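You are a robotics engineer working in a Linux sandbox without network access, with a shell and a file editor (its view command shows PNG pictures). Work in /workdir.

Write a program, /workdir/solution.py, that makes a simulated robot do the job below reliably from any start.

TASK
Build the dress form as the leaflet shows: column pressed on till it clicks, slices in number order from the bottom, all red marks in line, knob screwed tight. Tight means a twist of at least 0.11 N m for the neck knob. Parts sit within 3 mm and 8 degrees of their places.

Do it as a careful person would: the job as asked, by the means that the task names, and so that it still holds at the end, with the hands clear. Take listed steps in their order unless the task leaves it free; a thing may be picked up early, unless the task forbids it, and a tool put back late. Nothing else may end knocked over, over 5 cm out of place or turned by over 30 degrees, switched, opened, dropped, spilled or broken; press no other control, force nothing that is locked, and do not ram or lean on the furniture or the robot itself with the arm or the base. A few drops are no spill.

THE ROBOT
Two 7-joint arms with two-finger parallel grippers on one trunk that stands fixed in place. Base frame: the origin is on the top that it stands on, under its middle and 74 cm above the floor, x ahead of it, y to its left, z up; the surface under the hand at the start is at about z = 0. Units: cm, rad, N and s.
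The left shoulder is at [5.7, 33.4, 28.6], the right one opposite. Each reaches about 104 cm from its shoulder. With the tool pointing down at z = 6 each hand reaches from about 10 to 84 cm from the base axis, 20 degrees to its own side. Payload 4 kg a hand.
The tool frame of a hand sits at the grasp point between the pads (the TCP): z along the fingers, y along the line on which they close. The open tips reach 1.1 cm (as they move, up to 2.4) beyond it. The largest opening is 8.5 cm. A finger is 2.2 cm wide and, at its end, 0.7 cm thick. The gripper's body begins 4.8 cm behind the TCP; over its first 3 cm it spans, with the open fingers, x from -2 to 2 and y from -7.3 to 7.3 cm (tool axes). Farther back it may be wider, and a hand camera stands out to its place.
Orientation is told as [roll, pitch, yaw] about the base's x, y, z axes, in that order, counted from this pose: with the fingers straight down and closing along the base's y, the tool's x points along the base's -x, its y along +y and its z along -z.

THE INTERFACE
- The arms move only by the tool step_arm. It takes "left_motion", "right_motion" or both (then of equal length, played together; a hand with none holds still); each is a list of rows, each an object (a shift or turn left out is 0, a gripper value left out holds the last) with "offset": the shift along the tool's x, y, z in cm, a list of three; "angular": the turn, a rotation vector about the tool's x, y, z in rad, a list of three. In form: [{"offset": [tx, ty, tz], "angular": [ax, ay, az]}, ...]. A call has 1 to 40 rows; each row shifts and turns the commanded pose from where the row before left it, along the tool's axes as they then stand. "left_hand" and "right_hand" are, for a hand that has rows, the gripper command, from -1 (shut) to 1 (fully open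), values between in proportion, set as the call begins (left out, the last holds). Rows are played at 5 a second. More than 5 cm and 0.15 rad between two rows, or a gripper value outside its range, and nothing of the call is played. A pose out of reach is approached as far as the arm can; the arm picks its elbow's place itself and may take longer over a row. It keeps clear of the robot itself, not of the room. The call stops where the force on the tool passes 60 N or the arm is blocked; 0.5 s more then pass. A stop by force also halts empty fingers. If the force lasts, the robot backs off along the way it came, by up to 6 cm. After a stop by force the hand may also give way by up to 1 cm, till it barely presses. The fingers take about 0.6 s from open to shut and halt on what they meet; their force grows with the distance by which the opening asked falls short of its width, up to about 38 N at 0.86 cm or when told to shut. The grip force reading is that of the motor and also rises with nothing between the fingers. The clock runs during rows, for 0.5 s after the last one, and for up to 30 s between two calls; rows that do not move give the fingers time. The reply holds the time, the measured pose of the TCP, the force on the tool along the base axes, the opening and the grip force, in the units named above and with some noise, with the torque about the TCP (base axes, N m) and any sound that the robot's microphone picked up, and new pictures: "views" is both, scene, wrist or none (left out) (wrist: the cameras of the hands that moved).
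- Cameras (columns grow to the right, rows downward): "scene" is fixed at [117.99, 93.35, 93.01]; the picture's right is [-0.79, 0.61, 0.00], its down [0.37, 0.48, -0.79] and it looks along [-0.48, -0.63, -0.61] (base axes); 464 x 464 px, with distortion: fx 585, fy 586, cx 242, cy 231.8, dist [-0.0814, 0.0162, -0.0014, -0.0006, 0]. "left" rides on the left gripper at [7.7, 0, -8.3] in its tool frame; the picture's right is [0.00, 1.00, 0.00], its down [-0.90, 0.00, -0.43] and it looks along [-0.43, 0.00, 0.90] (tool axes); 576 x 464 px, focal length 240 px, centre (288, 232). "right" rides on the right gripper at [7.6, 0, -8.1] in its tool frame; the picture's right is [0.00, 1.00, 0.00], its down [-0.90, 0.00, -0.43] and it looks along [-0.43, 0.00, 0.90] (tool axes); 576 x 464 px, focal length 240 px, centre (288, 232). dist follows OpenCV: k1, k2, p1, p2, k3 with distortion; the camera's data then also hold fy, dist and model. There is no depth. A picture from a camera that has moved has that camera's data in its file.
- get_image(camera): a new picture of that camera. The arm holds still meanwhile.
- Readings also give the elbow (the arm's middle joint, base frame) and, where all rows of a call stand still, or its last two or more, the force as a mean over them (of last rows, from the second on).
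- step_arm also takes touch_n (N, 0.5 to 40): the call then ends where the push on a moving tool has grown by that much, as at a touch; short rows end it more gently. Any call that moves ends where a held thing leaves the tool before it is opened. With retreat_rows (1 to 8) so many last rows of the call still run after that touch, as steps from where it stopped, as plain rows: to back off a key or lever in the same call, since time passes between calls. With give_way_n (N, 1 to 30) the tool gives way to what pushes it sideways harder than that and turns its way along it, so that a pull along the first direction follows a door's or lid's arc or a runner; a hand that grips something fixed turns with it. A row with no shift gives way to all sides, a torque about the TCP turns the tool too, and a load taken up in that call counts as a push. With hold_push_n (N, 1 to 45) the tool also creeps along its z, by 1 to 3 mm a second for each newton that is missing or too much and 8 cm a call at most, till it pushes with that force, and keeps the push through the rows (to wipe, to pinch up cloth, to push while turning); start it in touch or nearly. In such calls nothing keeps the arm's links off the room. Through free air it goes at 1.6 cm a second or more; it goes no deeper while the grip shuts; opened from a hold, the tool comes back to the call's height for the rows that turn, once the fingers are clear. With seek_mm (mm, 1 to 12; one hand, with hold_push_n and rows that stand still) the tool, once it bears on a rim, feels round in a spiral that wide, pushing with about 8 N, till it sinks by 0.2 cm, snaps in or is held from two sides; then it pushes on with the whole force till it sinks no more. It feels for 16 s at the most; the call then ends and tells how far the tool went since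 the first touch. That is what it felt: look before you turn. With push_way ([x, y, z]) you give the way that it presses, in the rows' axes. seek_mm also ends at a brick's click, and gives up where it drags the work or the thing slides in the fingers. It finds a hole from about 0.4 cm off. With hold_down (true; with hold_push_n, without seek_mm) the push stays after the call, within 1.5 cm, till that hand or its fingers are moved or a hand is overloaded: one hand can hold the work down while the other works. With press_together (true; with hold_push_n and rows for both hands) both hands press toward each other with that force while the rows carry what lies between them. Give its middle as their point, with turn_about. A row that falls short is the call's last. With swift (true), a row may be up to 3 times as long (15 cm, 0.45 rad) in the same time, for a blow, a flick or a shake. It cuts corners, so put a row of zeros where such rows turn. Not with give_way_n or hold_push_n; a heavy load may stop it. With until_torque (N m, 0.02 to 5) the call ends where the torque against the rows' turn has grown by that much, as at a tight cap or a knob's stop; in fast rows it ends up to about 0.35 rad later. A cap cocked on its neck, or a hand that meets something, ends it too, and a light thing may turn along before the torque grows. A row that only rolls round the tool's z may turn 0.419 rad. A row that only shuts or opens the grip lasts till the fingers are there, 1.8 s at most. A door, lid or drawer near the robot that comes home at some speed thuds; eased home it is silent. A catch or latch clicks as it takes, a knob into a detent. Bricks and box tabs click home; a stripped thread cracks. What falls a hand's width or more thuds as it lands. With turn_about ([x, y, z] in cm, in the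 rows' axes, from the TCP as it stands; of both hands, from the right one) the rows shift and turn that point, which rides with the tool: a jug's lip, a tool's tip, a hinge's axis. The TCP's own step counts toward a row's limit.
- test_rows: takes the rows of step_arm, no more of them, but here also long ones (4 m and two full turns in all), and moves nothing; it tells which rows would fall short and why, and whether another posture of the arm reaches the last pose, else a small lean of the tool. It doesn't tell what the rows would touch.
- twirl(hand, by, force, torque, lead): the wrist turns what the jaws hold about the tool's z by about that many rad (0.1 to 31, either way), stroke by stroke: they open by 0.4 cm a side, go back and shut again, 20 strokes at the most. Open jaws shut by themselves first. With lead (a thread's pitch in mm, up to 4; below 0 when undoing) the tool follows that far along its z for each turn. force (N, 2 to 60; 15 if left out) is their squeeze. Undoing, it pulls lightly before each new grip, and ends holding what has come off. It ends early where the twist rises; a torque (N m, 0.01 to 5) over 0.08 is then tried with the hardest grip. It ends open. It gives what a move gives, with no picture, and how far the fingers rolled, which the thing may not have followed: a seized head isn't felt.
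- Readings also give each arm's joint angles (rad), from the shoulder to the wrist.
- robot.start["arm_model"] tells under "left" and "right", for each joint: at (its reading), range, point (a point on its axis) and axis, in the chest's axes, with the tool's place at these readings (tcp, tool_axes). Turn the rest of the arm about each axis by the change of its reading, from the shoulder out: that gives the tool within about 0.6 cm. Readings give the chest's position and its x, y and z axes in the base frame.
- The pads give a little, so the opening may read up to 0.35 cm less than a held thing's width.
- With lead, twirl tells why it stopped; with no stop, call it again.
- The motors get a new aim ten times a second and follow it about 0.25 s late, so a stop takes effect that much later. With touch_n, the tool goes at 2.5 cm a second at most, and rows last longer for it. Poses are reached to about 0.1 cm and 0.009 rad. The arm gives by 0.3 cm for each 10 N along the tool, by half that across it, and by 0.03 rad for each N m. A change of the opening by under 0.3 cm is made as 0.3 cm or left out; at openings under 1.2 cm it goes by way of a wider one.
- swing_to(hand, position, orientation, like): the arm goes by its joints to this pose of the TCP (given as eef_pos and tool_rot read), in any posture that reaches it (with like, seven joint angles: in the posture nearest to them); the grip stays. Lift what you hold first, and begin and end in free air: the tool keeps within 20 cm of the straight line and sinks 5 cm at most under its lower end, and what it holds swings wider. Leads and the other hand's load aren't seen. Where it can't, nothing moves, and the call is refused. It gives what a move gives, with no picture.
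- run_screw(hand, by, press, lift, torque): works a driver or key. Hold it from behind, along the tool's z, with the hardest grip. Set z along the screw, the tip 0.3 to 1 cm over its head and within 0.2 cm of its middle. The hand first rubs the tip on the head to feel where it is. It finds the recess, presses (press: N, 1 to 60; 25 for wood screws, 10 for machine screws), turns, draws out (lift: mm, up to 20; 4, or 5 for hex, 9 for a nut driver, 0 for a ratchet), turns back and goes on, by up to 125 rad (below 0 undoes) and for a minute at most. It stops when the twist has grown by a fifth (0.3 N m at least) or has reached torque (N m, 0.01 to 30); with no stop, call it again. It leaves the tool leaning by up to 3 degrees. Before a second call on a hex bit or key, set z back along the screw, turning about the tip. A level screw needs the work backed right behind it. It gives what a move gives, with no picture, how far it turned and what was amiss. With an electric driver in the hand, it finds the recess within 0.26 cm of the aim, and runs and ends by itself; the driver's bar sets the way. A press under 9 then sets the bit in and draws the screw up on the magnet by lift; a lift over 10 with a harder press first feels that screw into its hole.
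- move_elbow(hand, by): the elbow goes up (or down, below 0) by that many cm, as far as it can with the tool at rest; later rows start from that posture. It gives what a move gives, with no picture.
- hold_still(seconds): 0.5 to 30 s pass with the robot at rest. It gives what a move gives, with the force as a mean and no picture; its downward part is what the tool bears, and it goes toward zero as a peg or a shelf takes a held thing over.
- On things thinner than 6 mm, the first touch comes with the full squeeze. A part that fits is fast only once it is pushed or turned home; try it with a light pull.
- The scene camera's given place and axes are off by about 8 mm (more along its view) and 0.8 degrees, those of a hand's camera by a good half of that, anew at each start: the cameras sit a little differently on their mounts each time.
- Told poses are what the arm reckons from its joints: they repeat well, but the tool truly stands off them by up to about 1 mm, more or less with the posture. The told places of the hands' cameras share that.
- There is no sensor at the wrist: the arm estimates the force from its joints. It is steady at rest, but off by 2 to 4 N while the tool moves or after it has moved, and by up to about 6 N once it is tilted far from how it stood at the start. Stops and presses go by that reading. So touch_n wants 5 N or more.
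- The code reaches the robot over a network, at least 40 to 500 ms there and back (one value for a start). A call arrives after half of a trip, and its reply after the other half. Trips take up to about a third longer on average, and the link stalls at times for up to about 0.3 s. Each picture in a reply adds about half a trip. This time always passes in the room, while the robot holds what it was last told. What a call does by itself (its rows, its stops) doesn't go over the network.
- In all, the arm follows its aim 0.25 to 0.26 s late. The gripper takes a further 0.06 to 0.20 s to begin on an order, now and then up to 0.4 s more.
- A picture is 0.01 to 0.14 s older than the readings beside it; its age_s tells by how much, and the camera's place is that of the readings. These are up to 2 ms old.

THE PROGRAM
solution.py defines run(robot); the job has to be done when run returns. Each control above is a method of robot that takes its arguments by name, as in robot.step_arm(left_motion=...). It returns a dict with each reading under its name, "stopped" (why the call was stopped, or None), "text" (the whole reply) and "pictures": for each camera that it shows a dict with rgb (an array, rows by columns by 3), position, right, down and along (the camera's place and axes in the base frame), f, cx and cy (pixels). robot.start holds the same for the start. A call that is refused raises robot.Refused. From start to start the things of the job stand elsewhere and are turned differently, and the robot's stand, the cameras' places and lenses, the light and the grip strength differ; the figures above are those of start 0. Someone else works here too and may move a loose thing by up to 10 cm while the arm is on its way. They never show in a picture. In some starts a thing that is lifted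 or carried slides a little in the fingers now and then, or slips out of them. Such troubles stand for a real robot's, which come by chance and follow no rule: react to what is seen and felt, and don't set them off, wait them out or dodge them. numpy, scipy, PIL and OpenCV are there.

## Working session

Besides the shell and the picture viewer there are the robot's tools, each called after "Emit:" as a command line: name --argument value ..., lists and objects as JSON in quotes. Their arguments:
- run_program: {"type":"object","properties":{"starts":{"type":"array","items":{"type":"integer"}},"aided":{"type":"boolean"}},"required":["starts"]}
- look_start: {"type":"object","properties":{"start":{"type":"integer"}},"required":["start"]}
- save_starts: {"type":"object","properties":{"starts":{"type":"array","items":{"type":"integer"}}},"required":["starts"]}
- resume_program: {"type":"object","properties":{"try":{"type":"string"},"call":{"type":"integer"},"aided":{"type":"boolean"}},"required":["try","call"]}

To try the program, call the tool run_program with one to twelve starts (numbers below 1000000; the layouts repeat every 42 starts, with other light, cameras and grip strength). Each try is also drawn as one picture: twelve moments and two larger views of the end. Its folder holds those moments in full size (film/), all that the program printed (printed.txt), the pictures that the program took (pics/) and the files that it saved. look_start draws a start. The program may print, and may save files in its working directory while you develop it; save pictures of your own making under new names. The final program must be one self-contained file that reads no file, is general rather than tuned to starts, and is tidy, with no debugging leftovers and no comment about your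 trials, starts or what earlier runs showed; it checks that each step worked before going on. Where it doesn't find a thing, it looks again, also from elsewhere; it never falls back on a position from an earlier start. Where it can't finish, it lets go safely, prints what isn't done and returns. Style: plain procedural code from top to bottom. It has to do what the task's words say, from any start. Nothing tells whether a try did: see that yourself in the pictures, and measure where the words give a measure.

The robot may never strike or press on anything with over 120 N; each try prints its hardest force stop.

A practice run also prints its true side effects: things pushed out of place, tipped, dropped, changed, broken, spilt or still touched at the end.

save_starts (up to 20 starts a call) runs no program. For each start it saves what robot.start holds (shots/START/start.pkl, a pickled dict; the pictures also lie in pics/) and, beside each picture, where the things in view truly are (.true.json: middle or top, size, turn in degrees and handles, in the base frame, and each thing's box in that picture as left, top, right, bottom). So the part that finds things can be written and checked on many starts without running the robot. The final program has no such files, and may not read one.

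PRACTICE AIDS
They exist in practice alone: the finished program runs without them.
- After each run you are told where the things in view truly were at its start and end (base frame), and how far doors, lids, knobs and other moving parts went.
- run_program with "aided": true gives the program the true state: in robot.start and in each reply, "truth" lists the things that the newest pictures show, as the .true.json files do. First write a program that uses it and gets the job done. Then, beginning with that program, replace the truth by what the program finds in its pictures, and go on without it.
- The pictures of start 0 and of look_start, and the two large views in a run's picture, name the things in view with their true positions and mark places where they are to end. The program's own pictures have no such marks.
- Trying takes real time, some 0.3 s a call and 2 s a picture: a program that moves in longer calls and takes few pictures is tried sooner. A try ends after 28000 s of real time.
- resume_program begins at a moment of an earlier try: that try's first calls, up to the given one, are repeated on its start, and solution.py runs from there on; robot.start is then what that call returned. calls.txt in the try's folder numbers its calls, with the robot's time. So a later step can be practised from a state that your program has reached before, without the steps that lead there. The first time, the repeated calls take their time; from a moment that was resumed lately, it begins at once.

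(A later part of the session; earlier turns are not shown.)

```bash
cd /workdir/dev; cat p7_grip.py p8_build.py
```

```text
# ---------------------------------------------------------------- choosing a grip

ROUND_GRIPS = {  # height of the gripped place, width there, how far the fingertips may pass it
    "column": (4.2, 3.76, (0.9, 0.45)), "neck": (1.1, 2.4, (0.65, 0.3)),
    "collar": (0.2, 2.66, (0.55, 0.27)), "knob": (1.15, 2.48, (0.7, 0.3))}
ANY_WAY_ROUND = ("neck", "collar", "knob")
STEEPEST, STRAIGHT = 1.0, 0.33
HOVER_RISE, HOVER_BACK, APPROACH = 5.3, 8.0, 6.0


def grip_at(place, spin, lean, depth, width, slide=0.0):
    """The tool's pose in a part's frame when the fingers close on this place."""
    return (shift(*place) @ turn(z=spin) @ turn(y=lean) @ pose(axes=DOWNWARD)
            @ shift(slide, 0, depth - tip_reach(width)))


def grips_down_to(place, spin, width, cost):
    """Grips at many leans whose fingers' lowest corner is level with this place and beside it."""
    grips = []
    for lean in (0, -0.12, 0.12, -0.3, 0.3, -0.55, 0.55, -0.8, 0.8):
        for slide in (0, -0.6, 0.6) if lean == 0 else (math.copysign(min(0.8, 2.2 * abs(lean)), lean),):
            depth = -(1.1 - abs(slide)) * math.tan(abs(lean))
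            grips.append((grip_at(place, spin, lean, depth, width, slide), width, cost + 1.5 * abs(lean) + 0.4 * abs(slide)))
    return grips


def slice_grips(name, frame):
    """Ways to grip a slice, by its rim or by what stands on it: (tool pose in its frame, width, cost)."""
    half_width, front, back = SLICE_SIZES[SLICES.index(name) + 1]
    grips = []
    for spin in (0, math.pi):
        for height in (0.2, 0.35, 0.5):
            grips += grips_down_to((0, (back - front) / 2, height), spin, front + back, 3 * (height - 0.2))
            if half_width < 3.9:
                grips += grips_down_to((0, 0, height), spin + math.pi / 2, 2 * half_width, 1.0 + 3 * (height - 0.2))
        if name != SLICES[-1]:
            grips += grips_down_to((0, 0, SLICE_THICKNESS + 0.08), spin + math.pi / 2, 2 * PEG_OFFSET + 0.69, 2.0)
    if name == SLICES[-1]:
        for spin in np.arange(8) * math.pi / 4:
            grips += grips_down_to((0, 0, SLICE_THICKNESS + 0.4), spin, 0.6, 2.5)
    return grips


def round_grips(name, frame):
    """Ways to grip a turned part, across its axis or from end to end: (tool pose in its frame, width, cost)."""
    height, width, depths = ROUND_GRIPS[name]
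    standing = math.sin(tilt(frame)) < 0.2
    ahead = frame[:3, :3].T @ (state["mat"][:3, 0] if standing else UP)
    first, grips = math.atan2(ahead[1], ahead[0]), []
    for spin in first + (np.arange(12) * math.pi / 6 if standing else np.add.outer((0, math.pi), (0, -0.3, 0.3)).ravel()):
        skew = abs((frame @ turn(z=spin))[2, 1])
        for lean in np.outer((0, 0.15, 0.3, 0.55, 0.75, 0.9, 1.25, 1.57, 1.9, 2.25, 2.45), (1, -1)).ravel()[1:]:
            if math.cos(STEEPEST) < (frame @ turn(z=spin) @ turn(y=lean))[2, 2]:
                grips += [(grip_at((0, 0, height), spin, lean, depth, width, slide), width,
                           depths[0] - depth + 1.5 * abs(lean) + 3 * skew + 1.5 * abs(slide))
                          for depth in depths for slide in ((0,) if standing and name == "knob" else (0, -0.55, 0.55))]
    if name in ("neck", "knob") and not standing:
        length = SHAPES[name]["height"]
        grips += [(shift(z=length / 2) @ turn(z=first + spin) @ turn(y=math.pi / 2)
                   @ grip_at((0, 0, 0), side * math.pi / 2, 0, depth, length), length, 4 - depth)
                  for spin in (0, -0.4, 0.4, -0.8, 0.8) for side in (-1, 1) for depth in (0.6, 0.3)]
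    return grips


def slant(grip):
    """The angle between the fingers and the part's axis."""
    return math.acos(np.clip(-grip[2, 2], -1, 1))


def overhang(axes, name, grip, width):
    """How far the fingers stand out under a part that they hold by this grip and with these axes."""
    spheres = hand_spheres(width)
    lowest = np.min(carry(axes @ grip, spheres[:, :3])[:, 2] - spheres[:, 3])
    return max(0.0, carry(axes, SHAPES[name]["skin"])[:, 2].min() - lowest)


def last_built():
    return [name for name in ORDER if state["parts"][name]["built"] or name == "foot"][-1]


def seat_of(name):
    """Where a part is to sit, going by the last one that is in place."""
    below = last_built()
    height = sum(SHAPES[one]["height"] for one in ORDER[ORDER.index(below):ORDER.index(name)])
    return state["parts"][below]["pose"] @ shift(z=height)


def seats(name):
    return np.array([seat_of(name) @ turn(z=k * math.pi / 4) for k in range(8 if name in ANY_WAY_ROUND else 1)])


def hover(frames):
    """Tool poses above and behind these, from which the camera sees the held part and its seat."""
    result = frames.copy()
    result[..., :3, 3] += HOVER_RISE * UP - HOVER_BACK * unit(frames[..., :3, 0] * (1, 1, 0))
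    return result


def seating_costs(hand, name, grips, width):
    """For each grip and each seat, the cost of bringing the part there."""
    goals = (seats(name)[None] @ grips[:, None]).reshape(-1, 4, 4)
    spheres = np.vstack([hand_spheres(width), hand_spheres(min(FULL_OPENING, width + 1.2))])
    cost = ease(hand, goals, spheres, [name], -0.05 if name == "collar" else 0.1)
    good = np.isfinite(cost)
    if good.any():
        cost[good] += ease(hand, hover(goals[good]), spheres, [name]) / 2
    return cost.reshape(len(grips), -1)


def setbacks(goals):
    """A cost for each tool pose that is like one that has failed."""
    return np.array([sum(3.0 for failed in state["failed"] if np.less(apart(failed, goal), (1, 0.25)).all())
                     for goal in goals])


def grip_plans(name):
    """Grips for a part where it lies, the best first: (cost, hand, part's pose, grip, width, opening, final)."""
    frames = [state["parts"][name]["pose"]]
    if name == "neck":
        frames.append(frames[0] @ shift(z=SHAPES[name]["height"]) @ turn(y=math.pi))
    plans = []
    for frame in frames:
        options = [option for option in (slice_grips if name in SLICES else round_grips)(name, frame)
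                   if slant(frame @ option[0]) < STEEPEST]
        for width in {option[1] for option in options}:
            grips, _, costs = map(np.array, zip(*[option for option in options if option[1] == width]))
            for hand in HANDS:
                plans += plans_at_width(hand, name, frame, grips, width, costs)
    return sorted(plans, key=lambda plan: plan[0])


def plans_at_width(hand, name, frame, grips, width, costs):
    goals, slants = frame @ grips, np.array([slant(grip) for grip in grips])
    openings = np.minimum(FULL_OPENING, width + np.array([0.65, 1.2] if name in SLICES else [0.65, 1.2, 2.0]))
    least = -0.12 if name == "collar" else 0.08
    taking = np.array([ease(hand, goals, np.vstack([hand_spheres(width), hand_spheres(opening)]), [name], least)
                       + 0.4 / (opening - width) for opening in openings])
    costs = costs + taking.min(axis=0) + effort(hand, goals) + setbacks(goals)
    good = np.isfinite(costs)
    if good.any():
        costs[good] += ease(hand, goals[good] @ shift(z=-APPROACH), hand_spheres(FULL_OPENING)) / 2
    seating = np.full(len(grips), np.inf)
    straight = np.isfinite(costs) & (slants < STRAIGHT)
    if name == "knob":
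        straight &= (slants < 0.1) & (state["braces"][other(hand)] is not None)
    if straight.any():
        seating[straight] = seating_costs(hand, name, grips[straight], width).min(axis=1)
    falls = np.array([overhang(np.eye(4), name, grip, width) for grip in grips])
    costs += np.where(np.isfinite(seating), seating, np.where(slants < STEEPEST, 8 + 8 * falls, 14))
    return [(costs[k], hand, frame, grips[k], width, openings[taking[:, k].argmin()], np.isfinite(seating[k]))
            for k in np.argsort(costs)[:4] if np.isfinite(costs[k])]


# ---------------------------------------------------------------- taking and putting down

IN_HAND, SLID = (0.15, 0.05, 0.1, 0.02, 0.02, 0.03), (0.5, 0.05, 0.5, 0.03, 0.22, 0.06)
KNOB_SLID = (0.5, 0.05, 0.5, 0.02, 0.02, 0.02)
ON_STACK, ASKEW = (0.13, 0.13, 0.03, 0.004, 0.004, 0.03), (0.4, 0.4, 0.35, 0.1, 0.1, 0.12)


def close_on(hand, goal, width, opening, back):
    """Goes in with open fingers and shuts them. Tells whether they hold this width; if not, goes the way back."""
    move(hand, [shift(*3 * back) @ goal], opening, rest=1)
    move(hand, [goal], stride=0.5, touch_n=8)
    if apart(tool(hand), goal)[0] < 0.27:
        move(hand, [], 0.0, rest=3)
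        trace("   shut", width_of(hand), width, state["reply"][hand + "_grip_force"], (tool(hand) - goal)[:3, 3] * 10, state["reply"][hand + "_ft_force"])  #D
        if max(0.35, width - 0.5) < width_of(hand) < width + 0.25:
            return True
        move(hand, [shift(*0.8 * back) @ aim(hand)], opening, stride=0.2)
    trace("   close_on failed", (tool(hand) - goal)[:3, 3] * 10, said()[:200])  #D
    move(hand, [shift(*APPROACH * back) @ goal], stride=2)
    return False


def pick(name, plan):
    """Takes a part as planned and lifts it. Tells whether the hand holds it."""
    _, hand, frame, grip, width, opening, _ = plan
    take_turn(hand)
    if travel(hand, frame @ grip @ shift(z=-APPROACH), FULL_OPENING, rest=2):
        views = [photograph(hand)]
        seen = fit(name, frame, views, (0.2, 0.2, 0.03, 0.01, 0.01, 0.05))
        way = [seen @ grip @ shift(z=-back) for back in (4, 2, 0)] + [raised(seen @ grip, by) for by in (2, 4.5, 7)]
        trace("pick", name, hand, show(seen), apart(seen, frame)[0], likeness(name, seen, views), "slant", slant(grip), "open", opening - width, "cost", plan[0])  #D
        if (likeness(name, seen, views) > 0.4 and apart(seen, frame)[0] < 0.6
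                and is_clear(hand, way, hand_spheres(opening), [name])):
            state["parts"][name]["pose"] = seen
            if close_on(hand, seen @ grip, width, opening, -(seen @ grip)[:3, 2]):
                state["load"][hand] = (name, inverse(tool(hand)) @ seen)
                state["parts"][name].update(pose=None, score=0.0)
                if move(hand, [raised(aim(hand), by) for by in (0.7, 1.7, 3.5, 7)]) or holds(hand):
                    return True
            else:
                look_again(round_about(name)[:2], 22)
    state["failed"].append(frame @ grip)
    return False


def look_in_hand(hand, views):
    """Notes how the part sits in the fingers. Tells whether the views show it."""
    name, in_hand = state["load"][hand]
    frame, score = refit(name, tool(hand) @ in_hand, views, IN_HAND, KNOB_SLID if name == "knob" else SLID,
                         tool(hand)[:3, :3])
    change = inverse(tool(hand)) @ frame @ inverse(in_hand)  #D
    trace("   in hand", (inverse(tool(hand)) @ frame - in_hand)[:3, 3] * 10, rotation_vector(change[:3, :3]) * 1000, score)  #D
    if score > 0.35:
        state["load"][hand] = (name, inverse(tool(hand)) @ frame)
    return score > 0.35


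def let_go(hand):
    """Opens the fingers a little and draws them off the part."""
    name, in_hand = state["load"][hand]
    state["parts"][name].update(pose=tool(hand) @ in_hand, score=0.5)
    state["load"][hand] = None
    move(hand, [], min(FULL_OPENING, width_of(hand) + 1.3), rest=3)
    move(hand, [aim(hand) @ shift(z=-by) for by in (0.7, 1.7, 3.2, 5)])


def resting_axes(name, in_hand):
    """How the held part can be put down: upright if the wrist allows, else on its side."""
    back = -inverse(in_hand)[:3, 2]
    if slant(inverse(in_hand)) < STEEPEST + 0.1:
        return np.eye(4)
    slope = 0.1 if name == "column" else 0.0
    return turn(*-lean_to(unit(back * (1, 1, 0)) * math.cos(slope) + UP * math.sin(slope)))


def free_spots(name, avoided):
    """Places on the mat with room round them, and a cost for each."""
    spots = plan_grid(state["mat"], MAT_HALF[0] - 5, MAT_HALF[1] - 11, 2.0, MAT_TOP).reshape(-1, 3)
    others = obstacles([name, "mat", "table", "leaflet"]) + [block(frame, *disc(2, -2, 2)) for frame in avoided]
    room = np.min([block_distance(one, spots + 0.6 * UP) for one in others], axis=0) - SHAPES[name]["blocks"][0][0]
    from_foot = np.linalg.norm(spots - state["axis"][:3, 3], axis=1)
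    cost = (np.maximum(0, 3 - room) + 50 * (room < 0.5) + 0.25 * np.maximum(0, 18 - from_foot)
            + 0.05 * np.linalg.norm(spots[:, :2] - (50, 0), axis=1))
    chosen = np.argsort(cost)[:40]
    return spots[chosen], cost[chosen]


def place_to_put(hand, avoided):
    """The pose in which the held part can best be put down and taken again, or None."""
    name, in_hand = state["load"][hand]
    axes, (spots, spot_costs) = resting_axes(name, in_hand), free_spots(name, avoided)
    fall, fingers = overhang(axes, name, inverse(in_hand), width_of(hand)), hand_spheres(width_of(hand) + 1.3)
    options = []
    for yaw in np.arange(12) * math.pi / 6:
        frames = np.array([lowered(name, spot, turn(z=yaw) @ axes) for spot in spots])
        goals = raised(frames @ inverse(in_hand), fall)
        costs = spot_costs + ease(hand, goals, fingers, least=-0.15) + effort(hand, goals)
        for stage in (raised(goals, 5), goals @ shift(z=-5)):
            costs += ease(hand, stage, fingers) / 2
        if np.isfinite(costs.min()):
            state["parts"][name]["pose"] = frames[np.argmin(costs)]
            options.append((costs.min() + min([plan[0] for plan in grip_plans(name)] + [30]), frames[np.argmin(costs)]))
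            state["parts"][name]["pose"] = None
    trace("   places", len(options), "fall", fall)  #D
    return raised(min(options, key=lambda option: option[0])[1], fall) if options else None


def put_down(hand):
    """Sets the held part on a free place of the mat. Tells whether it did."""
    avoided = []
    for tries_left in range(5, -1, -1):
        frame = place_to_put(hand, avoided) if holds(hand) else None
        if frame is None:
            break
        avoided.append(frame)
        if travel(hand, raised(frame @ inverse(state["load"][hand][1]), 5), rest=2):
            look_in_hand(hand, [photograph(hand)])
            goal = frame @ inverse(state["load"][hand][1])
            way = [raised(goal, 3), raised(goal, 1), goal @ shift(z=-2.5), goal @ shift(z=-5)]
            if is_clear(hand, way, hand_spheres(width_of(hand) + 1.3)):
                move(hand, [raised(goal, 2.2)])
                move(hand, [raised(goal, -0.15)], stride=0.3, touch_n=6)
                trace("put down", show(frame), bool(state["reply"]["stopped"]), (tool(hand) - goal)[:3, 3] * 10, state["reply"][hand + "_ft_force"])  #D
                if holds(hand) and ((tool(hand) - goal)[2, 3] < 0.8 or tries_left < 3):
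                    let_go(hand)
                    return True
                move(hand, [raised(goal, 5)])
    return False


def make_room(name):
    """Moves the nearest loose neighbour of a part aside. Tells whether it did."""
    gaps = {one: np.linalg.norm(middle_of(one) - middle_of(name)) for one in loose_parts() if one != name}
    for neighbour in sorted(gaps, key=gaps.get)[:4]:
        plans = grip_plans(neighbour) if gaps[neighbour] < 16 and confirm(neighbour, close_views(neighbour)) else []
        trace("make room", name, neighbour, len(plans))  #D
        if plans and pick(neighbour, plans[0]):
            return put_down(plans[0][1])
    return False


# ---------------------------------------------------------------- mounting

ENGAGEMENT = {"column": 1.4, "neck": 3.1, "collar": 1.1, "knob": 0.8}
OFFSETS = ((0, 0), (0, 0), (0.12, 0), (-0.12, 0), (0, 0.12), (0, -0.12))


def look_at_stack(views):
    """Notes where the top of the stack is, or that its top part is to be sought. Tells whether the views show it."""
    below = last_built()
    part = state["parts"][below]
    frame, score = refit(below, part["pose"], views, ON_STACK, (0.5, 0.5, 0.03, 0.004, 0.004, 0.12), enough=0.7)
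    trace("   stack", below, show(frame), (frame - part["pose"])[:3, 3] * 10, score, "off axis", (frame - state["axis"])[:2, 3] * 10)  #D
    if score > 0.35:
        part["pose"] = level((*frame[:2, 3], part["pose"][2, 3]), heading(frame))
        if below in ORDER[:3]:
            seen = raised(part["pose"], (state["axis"] - part["pose"])[2, 3])
            state["axis"] = blend(state["axis"], seen, 0.4 if apart(state["axis"], seen)[0] < 0.3 else 1)
    elif below != "column":
        part.update(score=0.0, built=False)
    return score > 0.35


def line_up(hand, spin):
    """Brings the held part over the stack and looks at both. Tells the tool's pose that seats it, or None."""
    name, in_hand = state["load"][hand]
    if not travel(hand, hover(seat_of(name) @ turn(z=spin) @ inverse(in_hand)), rest=2):
        return None
    views = [photograph(hand)]
    if not (look_in_hand(hand, views) and look_at_stack(views)):
        return None
    goal = seat_of(name) @ turn(z=spin) @ inverse(state["load"][hand][1])
    fingers = hand_spheres(width_of(hand))
    return goal if np.isfinite(ease(hand, goal[None], fingers, [name], -0.25)[0]) else None


def straightening(name):
    """The small shift and turn that take up a slice's play toward the foot's axis and mark."""
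    seat = seat_of(name)
    way = np.clip((state["axis"] - seat)[:2, 3], -0.1, 0.1)
    by = np.clip(wrap(heading(state["axis"]) - heading(seat)), -0.02, 0.02)
    return shift(*way) @ seat @ turn(z=by) @ inverse(seat) if name in SLICES[1:] else np.eye(4)


def lower_on(hand, goal):
    """Lowers the held part till it bears. Tells how far the tool stays above the goal."""
    name = state["load"][hand][0]
    depth = ENGAGEMENT.get(name, PEG_HEIGHT)
    above = raised(goal, depth + 0.35)
    move(hand, [raised(above, 1.5), above], rest=1)
    miss = (above - tool(hand))[:3, 3] * (1, 1, 0)
    if np.linalg.norm(miss) > 0.05:
        move(hand, [shift(*0.7 * miss) @ aim(hand)], rest=1)
    start = aim(hand)
    trace("   steer", miss * 10, (tool(hand) - above)[:3, 3] * 10)  #D
    if holds(hand):
        move(hand, [raised(start, -0.35 - 0.6 * depth), straightening(name) @ raised(start, -depth - 0.45)],
             stride=0.2, touch_n=8)
    trace("   down", (tool(hand) - goal)[:3, 3] * 10, bool(state["reply"]["stopped"]), state["reply"][hand + "_ft_force"])  #D
    if holds(hand) and name != "knob" and (tool(hand) - goal)[2, 3] > 0.3:
        move(hand, [], rest=10, hold_push_n=10, seek_mm=3)
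        trace("   seek", (tool(hand) - goal)[:3, 3] * 10, state["reply"][hand + "_ft_force"], said()[:200])  #D
    return (tool(hand) - goal)[2, 3]


def clicked():
    return "snap" in state["heard"] or "click" in state["heard"]


def press_column(hand):
    """Presses on the column's head with shut fingertips between its pegs, harder and harder till it clicks."""
    head = seat_of("column") @ shift(z=SHAPES["column"]["height"])
    goals = np.array([head @ grip_at((0, 0, 0), side * math.pi / 2, 0, 0, 0) for side in (-1, 1)])
    goal = goals[np.argmin(ease(hand, goals, hand_spheres(0), ["column"]) + effort(hand, goals))]
    if travel(hand, raised(goal, 3), 0.0, rest=3):
        move(hand, [raised(goal, PEG_HEIGHT + 0.6)], rest=1)
        move(hand, [raised(goal, -0.3)], stride=0.3, touch_n=8)
        trace("   touch", (tool(hand) - goal)[:3, 3] * 10, state["reply"][hand + "_ft_force"])  #D
        for push in (20, 32, 45):
            if not clicked():
                move(hand, [], rest=12, hold_push_n=push)
                trace("   press", push, (tool(hand) - goal)[:3, 3] * 10, state["reply"][hand + "_ft_force"])  #D
        move(hand, [raised(tool(hand), 3)], stride=1)


def note_seated(name):
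    """Notes a part as built if it is at its seat, upright and with its mark in line. Tells whether it is."""
    part, seat = state["parts"][name], seat_of(name)
    off, turned = (part["pose"] - seat)[:3, 3], abs(wrap(heading(part["pose"]) - heading(seat)))
    sits = (part["score"] > 0.35 and np.linalg.norm(off[:2]) < 0.35 and abs(off[2]) < 0.25
            and tilt(part["pose"]) < 0.07 and (name in ANY_WAY_ROUND or turned < 0.12))
    if np.linalg.norm(off[:2]) < 3: trace("   placed" if sits else "   NOT PLACED", show(part["pose"]), off * 10, part["score"])  #D
    if (clicked() and np.linalg.norm(off) < 2) if name == "column" else sits:
        part.update(pose=level((*part["pose"][:2, 3], seat[2, 3]), heading(part["pose"])) if sits else seat, built=True)
    return part["built"]


def check_seat(hand, name, seat, goal):
    """Looks at a part that was let go on the stack and notes whether it sits there."""
    if not travel(hand, hover(goal), FULL_OPENING, rest=2):
        look_at(seat[:3, 3], 17, [hand])
    frame, score = refit(name, seat, [photograph(hand)], ON_STACK, ASKEW, enough=0.55)
    state["parts"][name].update(pose=frame, score=score)
    note_seated(name)


def mount(hand):
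    """Sets the held part on the stack, trying a little to each side where it doesn't sink home."""
    name, in_hand = state["load"][hand]
    costs = seating_costs(hand, name, inverse(in_hand)[None], width_of(hand))[0]
    spin = np.argmin(costs + effort(hand, seats(name) @ inverse(in_hand))) * math.pi / 4
    for offset in OFFSETS:
        goal = line_up(hand, spin) if holds(hand) else None
        if goal is None:
            return
        if lower_on(hand, shift(*offset) @ goal) < (0.6 if name == "column" else 0.3) and holds(hand):
            seat = seat_of(name) @ turn(z=spin)
            let_go(hand)
            if name == "column" and not clicked():
                press_column(hand)
            check_seat(hand, name, seat, goal)
            return
        move(hand, [raised(aim(hand), 3)], stride=1)
```

```bash
cd /workdir/dev; cat p9_knob.py p6_survey.py
```

```text
# ---------------------------------------------------------------- screwing the knob on

KNOB_GRIP = grip_at((0, 0, ROUND_GRIPS["knob"][0]), 0, 0, 0.55, ROUND_GRIPS["knob"][1])
BRACE_RISE, PITCH_MM, TWIST = 12.0, 1.0, 0.2


def bracing_plan(hand):
    """How this hand can hold the top slice from the side while the other turns the knob, or None.

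    Tells the tool's pose, the width held and the elbow's swivel.
    """
    half_width, front, back = SLICE_SIZES[len(SLICES)]
    options = np.array([(quarter, lean, swivel) for quarter in range(4) for swivel in (0, -0.8, 0.8, -1.6, 1.6)
                        for lean in (1.57, -1.57, -1.48, -1.39)])
    widths = np.where(options[:, 0] % 2, 2 * half_width, front + back)
    goals = np.array([state["parts"][SLICES[-1]]["pose"] @ shift(0, (back - front) / 2 * (1 - quarter % 2), 0.25)
                      @ turn(z=quarter * math.pi / 2) @ shift(-0.8 * np.sign(lean))
                      @ grip_at((0, 0, 0), 0, lean, 0, width, 1.1 * np.sign(lean))
                      for (quarter, lean, _), width in zip(options, widths)])
    skip, spheres = ORDER[-6:], hand_spheres(6.0)
    costs = 0.8 * (options[:, 0] % 2) + 0.1 * np.abs(options[:, 2]) + setbacks(goals)
    for stage in (raised(goals, BRACE_RISE), goals):
        angles, miss = posture(hand, stage, options[:, 2])
        room = joint_room(hand, angles)
        gaps = clearance(hand, angles, spheres, skip, parked_joints(other(hand)), stage)
        across = np.maximum(0, angles[:, 0] * (1 if hand == "right" else -1) - 0.9)
        costs += np.where((miss < 0.15) & (room > 0.07) & (gaps > 1.0),
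                          2 * np.maximum(0, 0.3 - room) + 0.3 * np.maximum(0, 2.5 - gaps) + 3 * across, np.inf)
    turning = posture(other(hand), seats("knob") @ KNOB_GRIP)[0]
    gaps = np.min([clearance(hand, angles, spheres, skip, theirs, goals) for theirs in turning], axis=0)
    costs += np.where(gaps > 0.5, 0.6 * np.maximum(0, 2.5 - gaps), np.inf)
    k = np.argmin(costs)
    trace("bracing plan", hand, costs[k], options[k], gaps[k])  #D
    return (goals[k], widths[k], options[k, 2]) if np.isfinite(costs[k]) else None


def brace(hand):
    """Takes hold of the top slice from the side, so that the slices don't turn with the knob. Tells whether it did."""
    goal, width, swivel = state["braces"][hand]
    park(other(hand))
    park(hand)
    if any(swing(hand, raised(goal, BRACE_RISE + more), swivel) for more in (0, 5, 10)):
        move(hand, [raised(goal, 6)], FULL_OPENING, rest=1)
        trace("brace", hand, joints(hand), apart(tool(hand), raised(goal, 6)))  #D
        if apart(tool(hand), raised(goal, 6))[0] < 0.5 and close_on(hand, goal, width, min(FULL_OPENING, width + 2.5), UP):
            state["bracing"] = hand
            return True
        move(hand, [raised(goal, BRACE_RISE)])
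        park(hand)
    state["failed"].append(goal)
    return False


def unbrace():
    """Lets go of the top slice and takes that hand away."""
    hand, state["bracing"] = state["bracing"], None
    if hand:
        move(hand, [], min(FULL_OPENING, width_of(hand) + 2.5), rest=5)
        move(hand, [raised(aim(hand), by) for by in (0.5, 1.5, 3, 6, BRACE_RISE)])
        park(hand)


def pull_on(hand):
    """The upward force on a hand."""
    return state["reply"][hand + "_ft_force"][2]


def roll_of(hand, angles):
    """The last joint's angle, counted the way that tightens a right-hand thread."""
    arm = state["arm"][hand]
    return angles[..., 6] * np.sign(arm["axes"][6] @ arm["tool"][:3, 2])


def start_thread(hand):
    """Sets the held knob on the stud and turns it on a little. Tells whether it then stands a light pull."""
    grip = inverse(state["load"][hand][1])
    rolls = roll_of(hand, posture(hand, seats("knob") @ grip)[0])
    spin = np.argmin(seating_costs(hand, "knob", grip[None], width_of(hand))[0] + 0.7 * rolls) * math.pi / 4
    for offset in OFFSETS:
        goal = line_up(hand, spin) if holds(hand) else None
        if goal is None:
            break
        lower_on(hand, shift(*offset) @ goal)
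        axis, by = shift(*offset) @ seat_of("knob"), np.clip(2.7 - roll_of(hand, joints(hand)), 0.2, 4.6)
        move(hand, [axis @ turn(z=-step) @ inverse(axis) @ aim(hand) for step in np.arange(0.14, by, 0.14)],
             rest=1, hold_push_n=5)
        trace("   first turn", by, joints(hand), (tool(hand) - goal)[:3, 3] * 10, state["reply"][hand + "_ft_force"], said()[:200])  #D
        move(hand, [raised(aim(hand), 0.2)], rest=2)
        bearing, before = tool(hand), pull_on(other(hand))
        for _ in range(5):
            move(hand, [raised(aim(hand), 0.3)], stride=0.15, rest=2)
            trace("   pull", (tool(hand) - bearing)[:3, 3] * 10, state["reply"][hand + "_ft_force"], pull_on(other(hand)) - before, said()[:200])  #D
            if holds(hand) and pull_on(other(hand)) - before > 2.0:
                move(hand, [bearing], stride=0.3)
                return True
    return False


def knob_gap(hand):
    """Looks at the knob on the stud. Tells how far it stands above its seat, or None where it isn't there."""
    seat = seat_of("knob")
    views = [view for view in (look_at(seat[:3, 3] + UP, 15, [hand], leans=(0.6, 0.8, 1.0)),) if view]
    frame = fit("knob", raised(seat, 0.25), views, (0.07, 0.07, 0.3, 0.005, 0.005, 0.01))
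    score = match("knob", frame, views)
    trace("   knob", show(frame), (frame - seat)[:3, 3] * 10, score)  #D
    state["parts"]["knob"].update(pose=frame, score=score)
    return (frame - seat)[2, 3] if score > 0.35 else None


def tighten(hand):
    """Turns the knob down its thread. Tells whether the twist has risen to what it should be."""
    grip = raised(seat_of("knob") @ KNOB_GRIP, 0.25)[:3, 3]
    for _ in range(5):
        move(hand, [], ROUND_GRIPS["knob"][1] + 0.9, rest=3)
        move(hand, [tool_at(grip, yaw_and_lean(tool(hand))[0])], stride=0.5, rest=1)
        command(hand, "twirl", hand=hand, by=31, force=20, torque=TWIST, lead=PITCH_MM)
        trace("   twirl", joints(hand)[[2, 6]], (tool(hand)[:3, 3] - grip) * 10, width_of(hand), width_of(other(hand)), said()[:250])  #D
        tight = "rose to the torque" in state["reply"]["text"]
        if tight:
            break
    move(hand, [raised(aim(hand), by) for by in (0.7, 1.7, 3.2, 5)])
    return tight


def reach_knob(hand):
    """Brings the open hand over the knob on the stud. Tells whether it got there."""
    goals = raised(seats("knob") @ KNOB_GRIP, 4)
    best = np.argmin(ease(hand, goals, hand_spheres(FULL_OPENING)) + effort(hand, goals))
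    return travel(hand, goals[best], FULL_OPENING, rest=1)


def screw_on(hand):
    """Screws the knob on while the other hand holds the top slice, and notes whether it is down and tight."""
    knob = state["parts"]["knob"]
    if brace(other(hand)) and (start_thread(hand) if holds(hand) else reach_knob(hand)):
        state["load"][hand] = None
        knob["pose"] = raised(seat_of("knob"), 0.5)
        for _ in range(2):
            tight, gap = tighten(hand), knob_gap(hand)
            knob["built"] = tight and gap is not None and gap < 0.35
            if knob["built"] or gap is None or not reach_knob(hand):
                break
    park(hand)
    unbrace()


# ---------------------------------------------------------------- the job

def work_on(name):
    """Takes a part one step on: to its seat, or upright onto the mat. Tells whether the work can go on."""
    if not (find(name) or find(name)):
        return False
    frame = state["parts"][name]["pose"]
    if name == "foot":
        note_foot()
        return True
    if name == "knob":
        state["braces"] = {hand: bracing_plan(hand) for hand in HANDS}
        turners = [hand for hand in HANDS if state["braces"][other(hand)]]
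        if not turners:
            return False
        if apart(frame, seat_of(name))[0] < 1.0 and tilt(frame) < 0.25:
            screw_on(turners[0])
            return True
    elif note_seated(name):
        return True
    if name == "collar" and abs(frame[2, 3] - POST_TOP) < 0.2 and tilt(frame) < 0.05:
        state["fixtures"]["post"] = block(frame, *disc(0.6, -POST_TOP, 0))
    plans = grip_plans(name)
    if not plans:
        make_room(name)
    elif pick(name, plans[0]):
        hand, final = plans[0][1], plans[0][6]
        if final:
            (screw_on if name == "knob" else mount)(hand)
        if holds(hand):
            put_down(hand)
    return not any(holds(hand) for hand in HANDS)


def stand_back():
    """Lets go of what the hands still hold and takes them away."""
    for hand in HANDS:
        if holds(hand):
            put_down(hand)
    for hand in HANDS:
        park(hand)


def missing():
    return [name for name in ORDER if not state["parts"][name]["built"]]


def run(robot):
    set_up(robot)
    try:  #D
        build()  #D
    finally:  #D
        import pickle  #D
        pickle.dump((robot.start, state["views"]), open("log.pkl", "wb"))  #D
        pickle.dump(state["trail"], open("trail.pkl", "wb"))  #D


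def build():  #D
    tries = dict.fromkeys(ORDER, 0)
    going = survey()
    while going and missing() and tries[missing()[0]] < 14:
        tries[missing()[0]] += 1
        going = work_on(missing()[0])
    stand_back()
    print("Not in place: " + ", ".join(missing()) if missing() else "The dress form is built and its knob is tight.")


# ---------------------------------------------------------------- the survey and close looks

KINDS = ("foot", "orange", "pale", "column", "collar", "knob", "neck")
ON_TABLE = np.array([0.5, 0.5, 1e-3, 1e-4, 1e-4, 0.05])


def locate_mat():
    """Finds the mat roughly with the fixed camera, again with the hands out of the way."""
    view = make_view(state["robot"].start["pictures"]["scene"])
    for _ in range(2):
        mat, contrast = find_mat([view], shift(50), 40, np.arange(-1.57, 1.57, 0.05), 1.0)
        note_mat(find_mat([view], mat, 3, np.arange(-0.05, 0.051, 0.01), 0.3)[0], 7)
        for hand in HANDS:
            park(hand)
        view = photograph("scene")
    return contrast > 0.08


def overview(height=33):
    """Views of the whole mat and its surroundings, each half from the hand on that side."""
    mat, views = state["mat"], []
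    for hand, side in zip(HANDS, (1, -1)):
        for along, across in ((38, 5), (24, -5), (8, 8)):
            views.append(look_at(carry(mat, (across, side * along, 2)), height, [hand], heading(mat), math.pi))
        first = yaw_and_lean(tool(hand))[0]
        for by in (0, 2.1, 4.2):
            views.append(look_at(carry(mat, (2, 0, 2)), height - 10, [hand], first + by))
    return [view for view in views if view]


def calibrate(views, names, reaches):
    """Fits the cameras' mounts together with the mat and those of these parts that lie flat."""
    parts = state["parts"]
    names = [name for name in names if parts[name]["score"] > 0.5 and tilt(parts[name]["pose"]) < 0.03]
    flat = [level((*parts[name]["pose"][:2, 3], MAT_TOP * (parts[name]["pose"][2, 3] > 0.6)), heading(parts[name]["pose"]))
            for name in names]
    items = [(name, frame, np.diag(ON_TABLE)) for name, frame in zip(["mat"] + names, [state["mat"]] + flat)]
    mat, *frames = adjust(items, views, reaches, mounts=True)
    note_mat(mat, MAT_TOP)
    for name, frame in zip(names, frames):
        parts[name]["pose"] = frame
    for view in views:
        view.pop("patches", None)


def survey():
    """Finds the mat and the parts, and learns how the hands' cameras sit. Tells whether the foot was found."""
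    if not locate_mat():
        return False
    for height in (33, 39):
        views = overview(height)
        if {view["hand"] for view in views} == set(HANDS):
            note_mat(find_mat(views, state["mat"], 4, np.arange(-0.05, 0.051, 0.01), 0.3)[0], MAT_TOP)
            note_mat_tones(views)
            calibrate(views, [], (1.0, 1.0, 0.6, 0.3, 0.2, 0.1))
            search("foot", views)
            calibrate(views, ["foot"], (0.5, 0.3, 0.2, 0.1, 0.05))
            for kind in KINDS:
                search(kind, views)
            calibrate(views, ["foot"] + SLICES, (0.2, 0.1, 0.05, 0.05))
            trace("survey", len(views), [(n, round(float(p["score"]), 2)) for n, p in state["parts"].items() if p["score"] < 0.7], [np.round(apart(np.eye(4), m), 3) for m in state["mount"].values()])  #D
            if state["parts"]["foot"]["pose"] is not None:
                note_foot()
                return True
    return False


def note_foot():
    foot = state["parts"]["foot"]
    foot.update(pose=level((*foot["pose"][:2, 3], MAT_TOP * (foot["pose"][2, 3] > 0.6)), heading(foot["pose"])), built=True)
    state["axis"] = foot["pose"]


def middle_of(name):
    return carry(state["parts"][name]["pose"], (0, 0, SHAPES[name]["height"] / 2))


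def loose_parts():
    return [name for name, part in state["parts"].items() if part["pose"] is not None and not part["built"]]


def confirm(name, views):
    """Updates a loose part, or the one that is there instead, from close views. Tells whether it is there."""
    part, middle = state["parts"][name], middle_of(name)
    on_stack = np.linalg.norm((middle - state["axis"][:3, 3])[:2]) < 3 and name != "foot"
    if views and (name in SLICES or on_stack):
        frame = fit(name, part["pose"], views, LEANING if on_stack else FLAT if tilt(part["pose"]) < 0.03 else SLOPING)
        score = likeness(name, frame, views)
        if score > (0.45 if on_stack else 0.72):
            part.update(pose=frame, score=score)
            return True
    rivals = [one for one in ORDER if KIND[one] == KIND[name] and not state["parts"][one]["built"]]
    clue = min([one for one in clues(KIND[name], views) if np.linalg.norm(one["middle"][:2] - middle[:2]) < 2.0]
               or [{"middle": middle, "heading": heading(part["pose"]), "size": np.zeros(2)}],
               key=lambda one: np.linalg.norm(one["middle"][:2] - middle[:2]))
    score, found, frame = explain(rivals, clue, views)
    trace("confirm", name, found, score, show(frame) if found else "")  #D
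    part["score"] = 0.0
    if score > 0.45:
        state["parts"][found].update(pose=frame, score=score)
    return part["score"] > 0


def close_views(name):
    """One close view of a slice that lies flat, else two from different sides."""
    middle, frame = middle_of(name), state["parts"][name]["pose"]
    views = [look_at(middle, 17, HANDS, heading(frame) if name in SLICES else None, math.pi)]
    if views[0] and not (name in SLICES and tilt(frame) < 0.03 and state["parts"][name]["score"] > 0):
        hand = views[0]["hand"]
        views.append(look_at(middle, 16, [hand], yaw_and_lean(tool(hand))[0], leans=(0.55, 0.7)))
    return [view for view in views if view]


def hide_stack(view):
    """Takes the pixels that the stack covers out of a view."""
    for name in ORDER[1:]:
        if state["parts"][name]["built"]:
            pixels = project(view, carry(state["parts"][name]["pose"], SHAPES[name]["skin"] * (1.1, 1.1, 1)))
            cv2.fillConvexPoly(view["free"], cv2.convexHull(np.clip(pixels, -3000, 3000).astype(np.int32)), 0)
    return view


def look_again(targets, distance):
    """Looks at these places, checks the loose parts that show there and seeks those that are missing."""
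    views = [hide_stack(view) for view in (look_at(target, distance) for target in targets) if view]
    for name in loose_parts() if views else ():
        part, shown = state["parts"][name], best_views(middle_of(name), views, 0.016)
        if shown and part["score"] > 0:
            frame, _ = refit(name, part["pose"], shown, (0.1, 0.1, 0.02, 0.005, 0.005, 0.03), SLOPING)
            score = likeness(name, frame, shown)
            part.update({"pose": frame, "score": score} if score > 0.45 else {"score": 0.0})
    for kind in KINDS if views else ():
        search(kind, views)
    trace("looked again", len(views), [(n, round(float(p["score"]), 2)) for n, p in state["parts"].items() if p["score"] < 0.62 and not p["built"]])  #D


def round_about(name):
    """Three places on the table about a part's last place."""
    return np.c_[middle_of(name)[:2] + oval(5, 5, 5, count=3), np.full(3, 2.0)]


def sweep(across, along):
    """Places in rows across the mat, from its left end to its right."""
    return [carry(state["mat"], (x, y, 2)) for k, y in enumerate(along) for x in across[::(-1) ** k]]


def find(name):
    """Looks at a part closely; if it isn't there, round that place, then over the mat, then beyond it."""
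    part = state["parts"][name]
    searches = [(sweep((-6, 8), (36, 13, -13, -36)), 32), (sweep((-12, 3, 20), (52, 32, 11, -11, -32, -52)), 26)]
    if part["pose"] is not None:
        if confirm(name, close_views(name)):
            return True
        searches.insert(0, (round_about(name), 26))
    for targets, distance in searches:
        look_again(targets, distance)
        if part["score"] > 0 and confirm(name, close_views(name)):
            return True
    return False
```

```bash
cd /workdir/dev; cat p4_find.py; cat ld.py; grep -h "no glide\|REFUSED\|missed" ../runs/016_start*/printed.txt | cut -c1-220 | head -50; grep -c "no glide" ../runs/016_start*/printed.txt
```

```text
# ---------------------------------------------------------------- taking pictures

def photograph(source):
    picture = state["robot"].get_image(camera=source)["pictures"][source]
    view = make_view(picture, source if source in HANDS else None)
    state["views"].append({k: view[k] for k in ("picture", "hand", "tool", "opening") if k in view})  #D
    return view


def viewpoints(target, distance, leans):
    """Tool poses whose camera has the target at this distance, clear of the fingers; their leans and yaws."""
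    frames, angles = [], []
    for lean in leans:
        for side in np.arange(8 if lean else 1) * math.pi / 4:
            for yaw in np.arange(12) * math.pi / 6:
                sight = shift(*target) @ turn(lean * math.cos(side), lean * math.sin(side)) @ tool_at((0, 0, 0), yaw)
                frames.append(sight @ shift(z=-distance) @ turn(y=0.14) @ inverse(shift(*CAMERA_PLACE)))
                angles.append((lean, yaw))
    return np.array(frames), np.array(angles)


def behind_stack(frames, target):
    """For each tool pose, whether the stack stands between its camera and the target."""
    if not state["parts"]["column"]["built"] or target[2] > 4:
        return np.zeros(len(frames), bool)
    top = state["parts"][last_built()]["pose"][:3, 3]
    sight = np.linspace(target, (frames @ shift(*CAMERA_PLACE))[:, :3, 3], 15)
    return ((np.linalg.norm(sight[..., :2] - top[:2], axis=2) < 6) & (sight[..., 2] < top[2] + 2)).any(axis=0)


def look_at(target, distance, hands=HANDS, yaw=None, period=2 * math.pi, leans=(0, 0.2, 0.4, 0.6, 0.8)):
    """A view of the target from the hand that gets there best, or None."""
    frames, angles = viewpoints(target, distance, leans)
    options = []
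    for hand in hands:
        if not holds(hand):
            cost = ease(hand, frames, hand_spheres(FULL_OPENING) + (0, 0, 0, 1.0)) + 3 * angles[:, 0]
            cost += effort(hand, frames) + 3 * behind_stack(frames, target)
            if yaw is not None:
                cost += 1.5 * np.abs((angles[:, 1] - yaw + period / 2) % period - period / 2)
            options += [(cost[k], hand, k) for k in np.argsort(cost)[:8] if np.isfinite(cost[k])]
    for _, hand, k in sorted(options)[:6]:
        take_turn(hand)
        if travel(hand, frames[k], FULL_OPENING, rest=2):
            return photograph(hand)
    return None


# ---------------------------------------------------------------- finding the mat

def plan_grid(frame, half_x, half_y, step, height):
    x, y = np.meshgrid(np.arange(-half_x, half_x + step / 2, step), np.arange(-half_y, half_y + step / 2, step),
                       indexing="ij")
    return carry(frame, np.dstack([x, y, np.full_like(x, height)]))


def greenness(rgb):
    red, green, blue = np.moveaxis(np.log(rgb + 8), -1, 0)
    return np.clip(np.minimum(green - red, green - blue + 0.25), -0.1, 0.3)


def find_mat(views, about, span, yaws, step):
    """The pose of the mat, x pointing away from the robot, and how much greener it is than its surroundings."""
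    best, belt = (-1, None), 3
    greens = [greenness(view["rgb"]) for view in views]
    inner, outer = ([int(round(2 * (half + more) / step)) | 1 for half in MAT_HALF] for more in (0, belt))
    for yaw in yaws:
        frame = about @ turn(z=yaw)
        grid = plan_grid(frame, MAT_HALF[0] + span + belt, MAT_HALF[1] + span + belt, step, MAT_TOP)
        green, seen = np.zeros(grid.shape[:2], np.float32), np.full(grid.shape[:2], 1e-3, np.float32)
        for view, values in zip(views, greens):
            pixels = project(view, grid)
            free = is_free(view, pixels)
            green, seen = green + free * sample(values, pixels), seen + free
        inside, whole = (ndimage.uniform_filter(green / seen, size, mode="constant") for size in (inner, outer))
        score = (inside - whole) / (1 - np.prod(inner) / np.prod(outer))
        k = np.unravel_index(np.argmax(score), score.shape)
        if score[k] > best[0]:
            best = (score[k], level((*grid[k][:2], 0), heading(frame)))
    score, mat = best
    return mat if mat[:2, 0] @ mat[:2, 3] > 0 else mat @ turn(z=math.pi), score


def note_mat(mat, top):
    state["mat"] = mat
    state["fixtures"]["mat"] = block(mat, *MAT_HALF, 0, top, 0)
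    state["fixtures"]["leaflet"] = block(mat @ shift(-19, -6, 0) @ turn(y=-0.42) @ shift(-10), 10, 25, 0, 32, 0)
import pickle,sys,os,glob,time,json
D=os.path.dirname(os.path.abspath('/workdir/dev/x'))
for f in sorted(glob.glob('/workdir/dev/p[0-9]*.py')): exec(compile(open(f).read(),f,'exec'))
from dv import save
np.set_printoptions(precision=3,suppress=True,linewidth=180)
class Fake:
    class Refused(Exception): pass
    def __init__(s,start): s.start=start
def old_view(L,w=8.53):
    h=L['hand']
    if h=='scene': return make_view(L['pic'])
    state['reply']={h+'_eef_pos':L['tool'][:3,3],h+'_tool_rot':Rotation.from_matrix(L['tool'][:3,:3]@DOWNWARD).as_euler('xyz'),h+'_grip_width':w}
    return make_view(L['pic'],h)
def overlay(view,items,centre=None,half=None,size=400,dots=True):
    if centre is None:
        px=project(view,carry(items[0][1],SHAPES[items[0][0]]['skin'])); centre=(px.min(0)+px.max(0))/2; half=half or max(20,(px.max(0)-px.min(0)).max()*0.62)
    s=size/(2*half)
    M=np.array([[s,0,size/2-s*centre[0]],[0,s,size/2-s*centre[1]]])
    im=cv2.warpAffine(view['picture']['rgb'],M,(size,size),flags=cv2.INTER_CUBIC)
    for name,frame in items:
        if not dots: break
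        pts,n,w=visible_edges(view,name,frame)
        if len(pts)==0: continue
        for p in project(view,carry(frame,pts))*s+M[:,2]:
            cv2.circle(im,(int(round(p[0]*16)),int(round(p[1]*16))),16,(0,255,255),-1,cv2.LINE_AA,4)
    return im
def fmt(T): return '%7.2f %7.2f %6.2f yaw %6.1f tilt %4.1f'%(*T[:3,3],math.degrees(heading(T)),math.degrees(tilt(T)))
def truth_items(start):
    T={}
    for t in start['truth']:
        if t['name']=='form slice':
            k=min(SLICE_SIZES,key=lambda k:abs(2*SLICE_SIZES[k][0]-t['size'][0])+abs(SLICE_SIZES[k][1]+SLICE_SIZES[k][2]-t['size'][1]))
            a,f,b=SLICE_SIZES[k]
            T[SLICES[k-1]]=(level((*t['centre'][:2],t['foot_top_z'][0]),math.radians(t['yaw']))@shift(y=(f-b)/2),t['tilt'],t)
        else: T[t['name'][5:]]=(level((*t['centre'][:2],t['foot_top_z'][0]),math.radians(t['yaw'])),t['tilt'],t)
    return T
def side_view(view,frame,ur,vr,res=0.016):
    ax=frame[:3,2]; u=unit(np.cross(ax,camera(view)[:3,3]-frame[:3,3]))
    a,b=np.meshgrid(np.arange(ur[0],ur[1],res),np.arange(vr[1],vr[0],-res))
    im=sample(view['picture']['rgb'],project(view,frame[:3,3]+a[...,None]*u+b[...,None]*ax))
    im=np.ascontiguousarray(np.clip((im/255.)**0.75*300,0,255).astype(np.uint8))
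    for i in np.arange(np.ceil(ur[0]*2),ur[1]*2):
        for j in np.arange(np.ceil(vr[0]*2),vr[1]*2):
            cv2.circle(im,(int((i/2-ur[0])/res+.5),int((vr[1]-j/2)/res+.5)),2 if (i%2==0 and j%2==0) else 1,(255,0,0) if i==0 or j==0 else (0,200,255),-1)
    return im
def ray_hit(view,px,z):
    c=camera(view);p=view['picture']; d=c[:3,:3]@[(px[0]+.5-p['cx'])/p['f'],(px[1]+.5-p['cy'])/p['f'],1]
    return c[:3,3]+d*(z-c[2,3])/d[2]
def load_view(L):
    h=L['hand']
    if not h: return make_view(L['picture'])
    state['reply']=dict(state['reply']); state['reply'].update({h+'_eef_pos':L['tool'][:3,3],h+'_tool_rot':Rotation.from_matrix(L['tool'][:3,:3]@DOWNWARD).as_euler('xyz'),h+'_grip_width':L['opening']})
    return make_view(L['picture'],h)
def load_survey(s,run='*'):
    start,LOG=pickle.load(open(sorted(glob.glob(f'../runs/{run}_start{s}/log.pkl'))[0 if run=='*' else -1],'rb')); set_up(Fake(start))
    return start,[load_view(L) for L in LOG]
 125.8 no glide right [ 1.14  0.64 -0.15  2.02  2.33  0.32  0.65] [60.1 -3.5 11.4]
 125.8 REFUSED swing_to it found no way there; nothing moved
 125.8 REFUSED swing_to it found no way there; nothing moved
 125.8 no glide right [ 1.14  0.64 -0.15  2.02  2.33  0.32  0.65] [ 53.5 -16.   11.4]
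 125.8 REFUSED swing_to it found no way there; nothing moved
 125.8 REFUSED swing_to it found no way there; nothing moved
 125.8 no glide right [ 1.14  0.64 -0.15  2.02  2.33  0.32  0.65] [ 66.3 -14.5  11.4]
 125.8 REFUSED swing_to it found no way there; nothing moved
 125.8 no glide right [ 1.14  0.64 -0.15  2.02  2.33  0.32  0.65] [ 60.6 -20.2  11.4]
 125.8 REFUSED swing_to it found no way there; nothing moved
 125.8 REFUSED swing_to it found no way there; nothing moved
 125.8 no glide right [ 1.14  0.64 -0.15  2.02  2.33  0.32  0.65] [36.3 20.9 11.4]
1067.8 no glide right [ 0.78  0.51  0.01  1.88 -0.01  0.75 -1.55] [46.7 17.7 33.5]
 547.0 no glide left [0.8  1.07 0.06 0.75 0.05 1.4  0.9 ] [56.8  9.6 27. ]
 877.8 no glide right [ 0.49  0.85 -0.43  0.51  0.31  1.82  1.64] [62.2 -4.1 33.6]
 123.8 glide missed left 1.41 0.03 [ 1.78  1.4   1.3   1.39 -0.44  0.88 -1.34] the left forearm leant on something, up to 44 N / hardest press of base, trunk or arm so far: 49 N
 127.4 no glide left [ 1.39  1.06  0.33  1.37  0.78  1.   -2.19] [ 48.  -10.1   7.6]
 648.2 no glide right [ 0.64  0.5   0.4   1.54 -0.2   1.15 -0.97] [43.5  8.1 30.8]
 768.7 no glide right [ 1.02  1.01 -0.48  1.03  0.29  1.13  1.22] [20.5 25.1  7.4]
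 750.2 no glide right [ 1.4   1.03  0.22  0.82 -0.29  1.18  0.64] [56.5 -8.7  9.1]
 142.1 no glide left [ 1.15  1.    0.59  1.01 -0.36  1.28 -1.73] [ 45.1 -15.5   5.3]
 376.6 no glide right [ 0.11  1.08 -0.14  0.83 -0.11  0.81  0.58] [65.  -7.2  8.8]
 588.4 no glide right [0.74 1.03 0.31 0.99 0.18 0.96 0.91] [68.5 -3.8  6.4]
 607.8 no glide right [ 0.02  0.97 -0.44  1.79 -2.92  0.36 -2.8 ] [67.8 -2.9  9. ]
 607.8 no glide right [ 0.02  0.97 -0.44  1.79 -2.92  0.36 -2.8 ] [70.2 -5.3  9. ]
 776.8 no glide right [ 1.14  0.79 -0.52  1.45  0.42  1.02 -0.45] [ 47. -54.  34.]
 565.4 no glide right [0.77 0.96 0.17 1.23 0.49 0.82 0.09] [68.8 -4.5  6.7]
 738.5 no glide right [ 1.31  1.13 -0.02  0.68 -0.26  1.19  1.12] [58.1 -7.5  8.9]
 738.5 no glide right [ 1.31  1.13 -0.02  0.68 -0.26  1.19  1.12] [ 51.  -11.8   8.9]
 738.5 no glide right [ 1.31  1.13 -0.02  0.68 -0.26  1.19  1.12] [62.3 -0.5  8.9]
 738.5 no glide right [ 1.31  1.13 -0.02  0.68 -0.26  1.19  1.12] [ 56.7 -14.6   8.9]
../runs/016_start1/printed.txt:6
../runs/016_start10/printed.txt:0
../runs/016_start12/printed.txt:0
../runs/016_start15/printed.txt:2
../runs/016_start16/printed.txt:1
../runs/016_start18/printed.txt:2
../runs/016_start2/printed.txt:1
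../runs/016_start3/printed.txt:1
../runs/016_start4/printed.txt:5
../runs/016_start6/printed.txt:0
../runs/016_start8/printed.txt:0
../runs/016_start9/printed.txt:5
```

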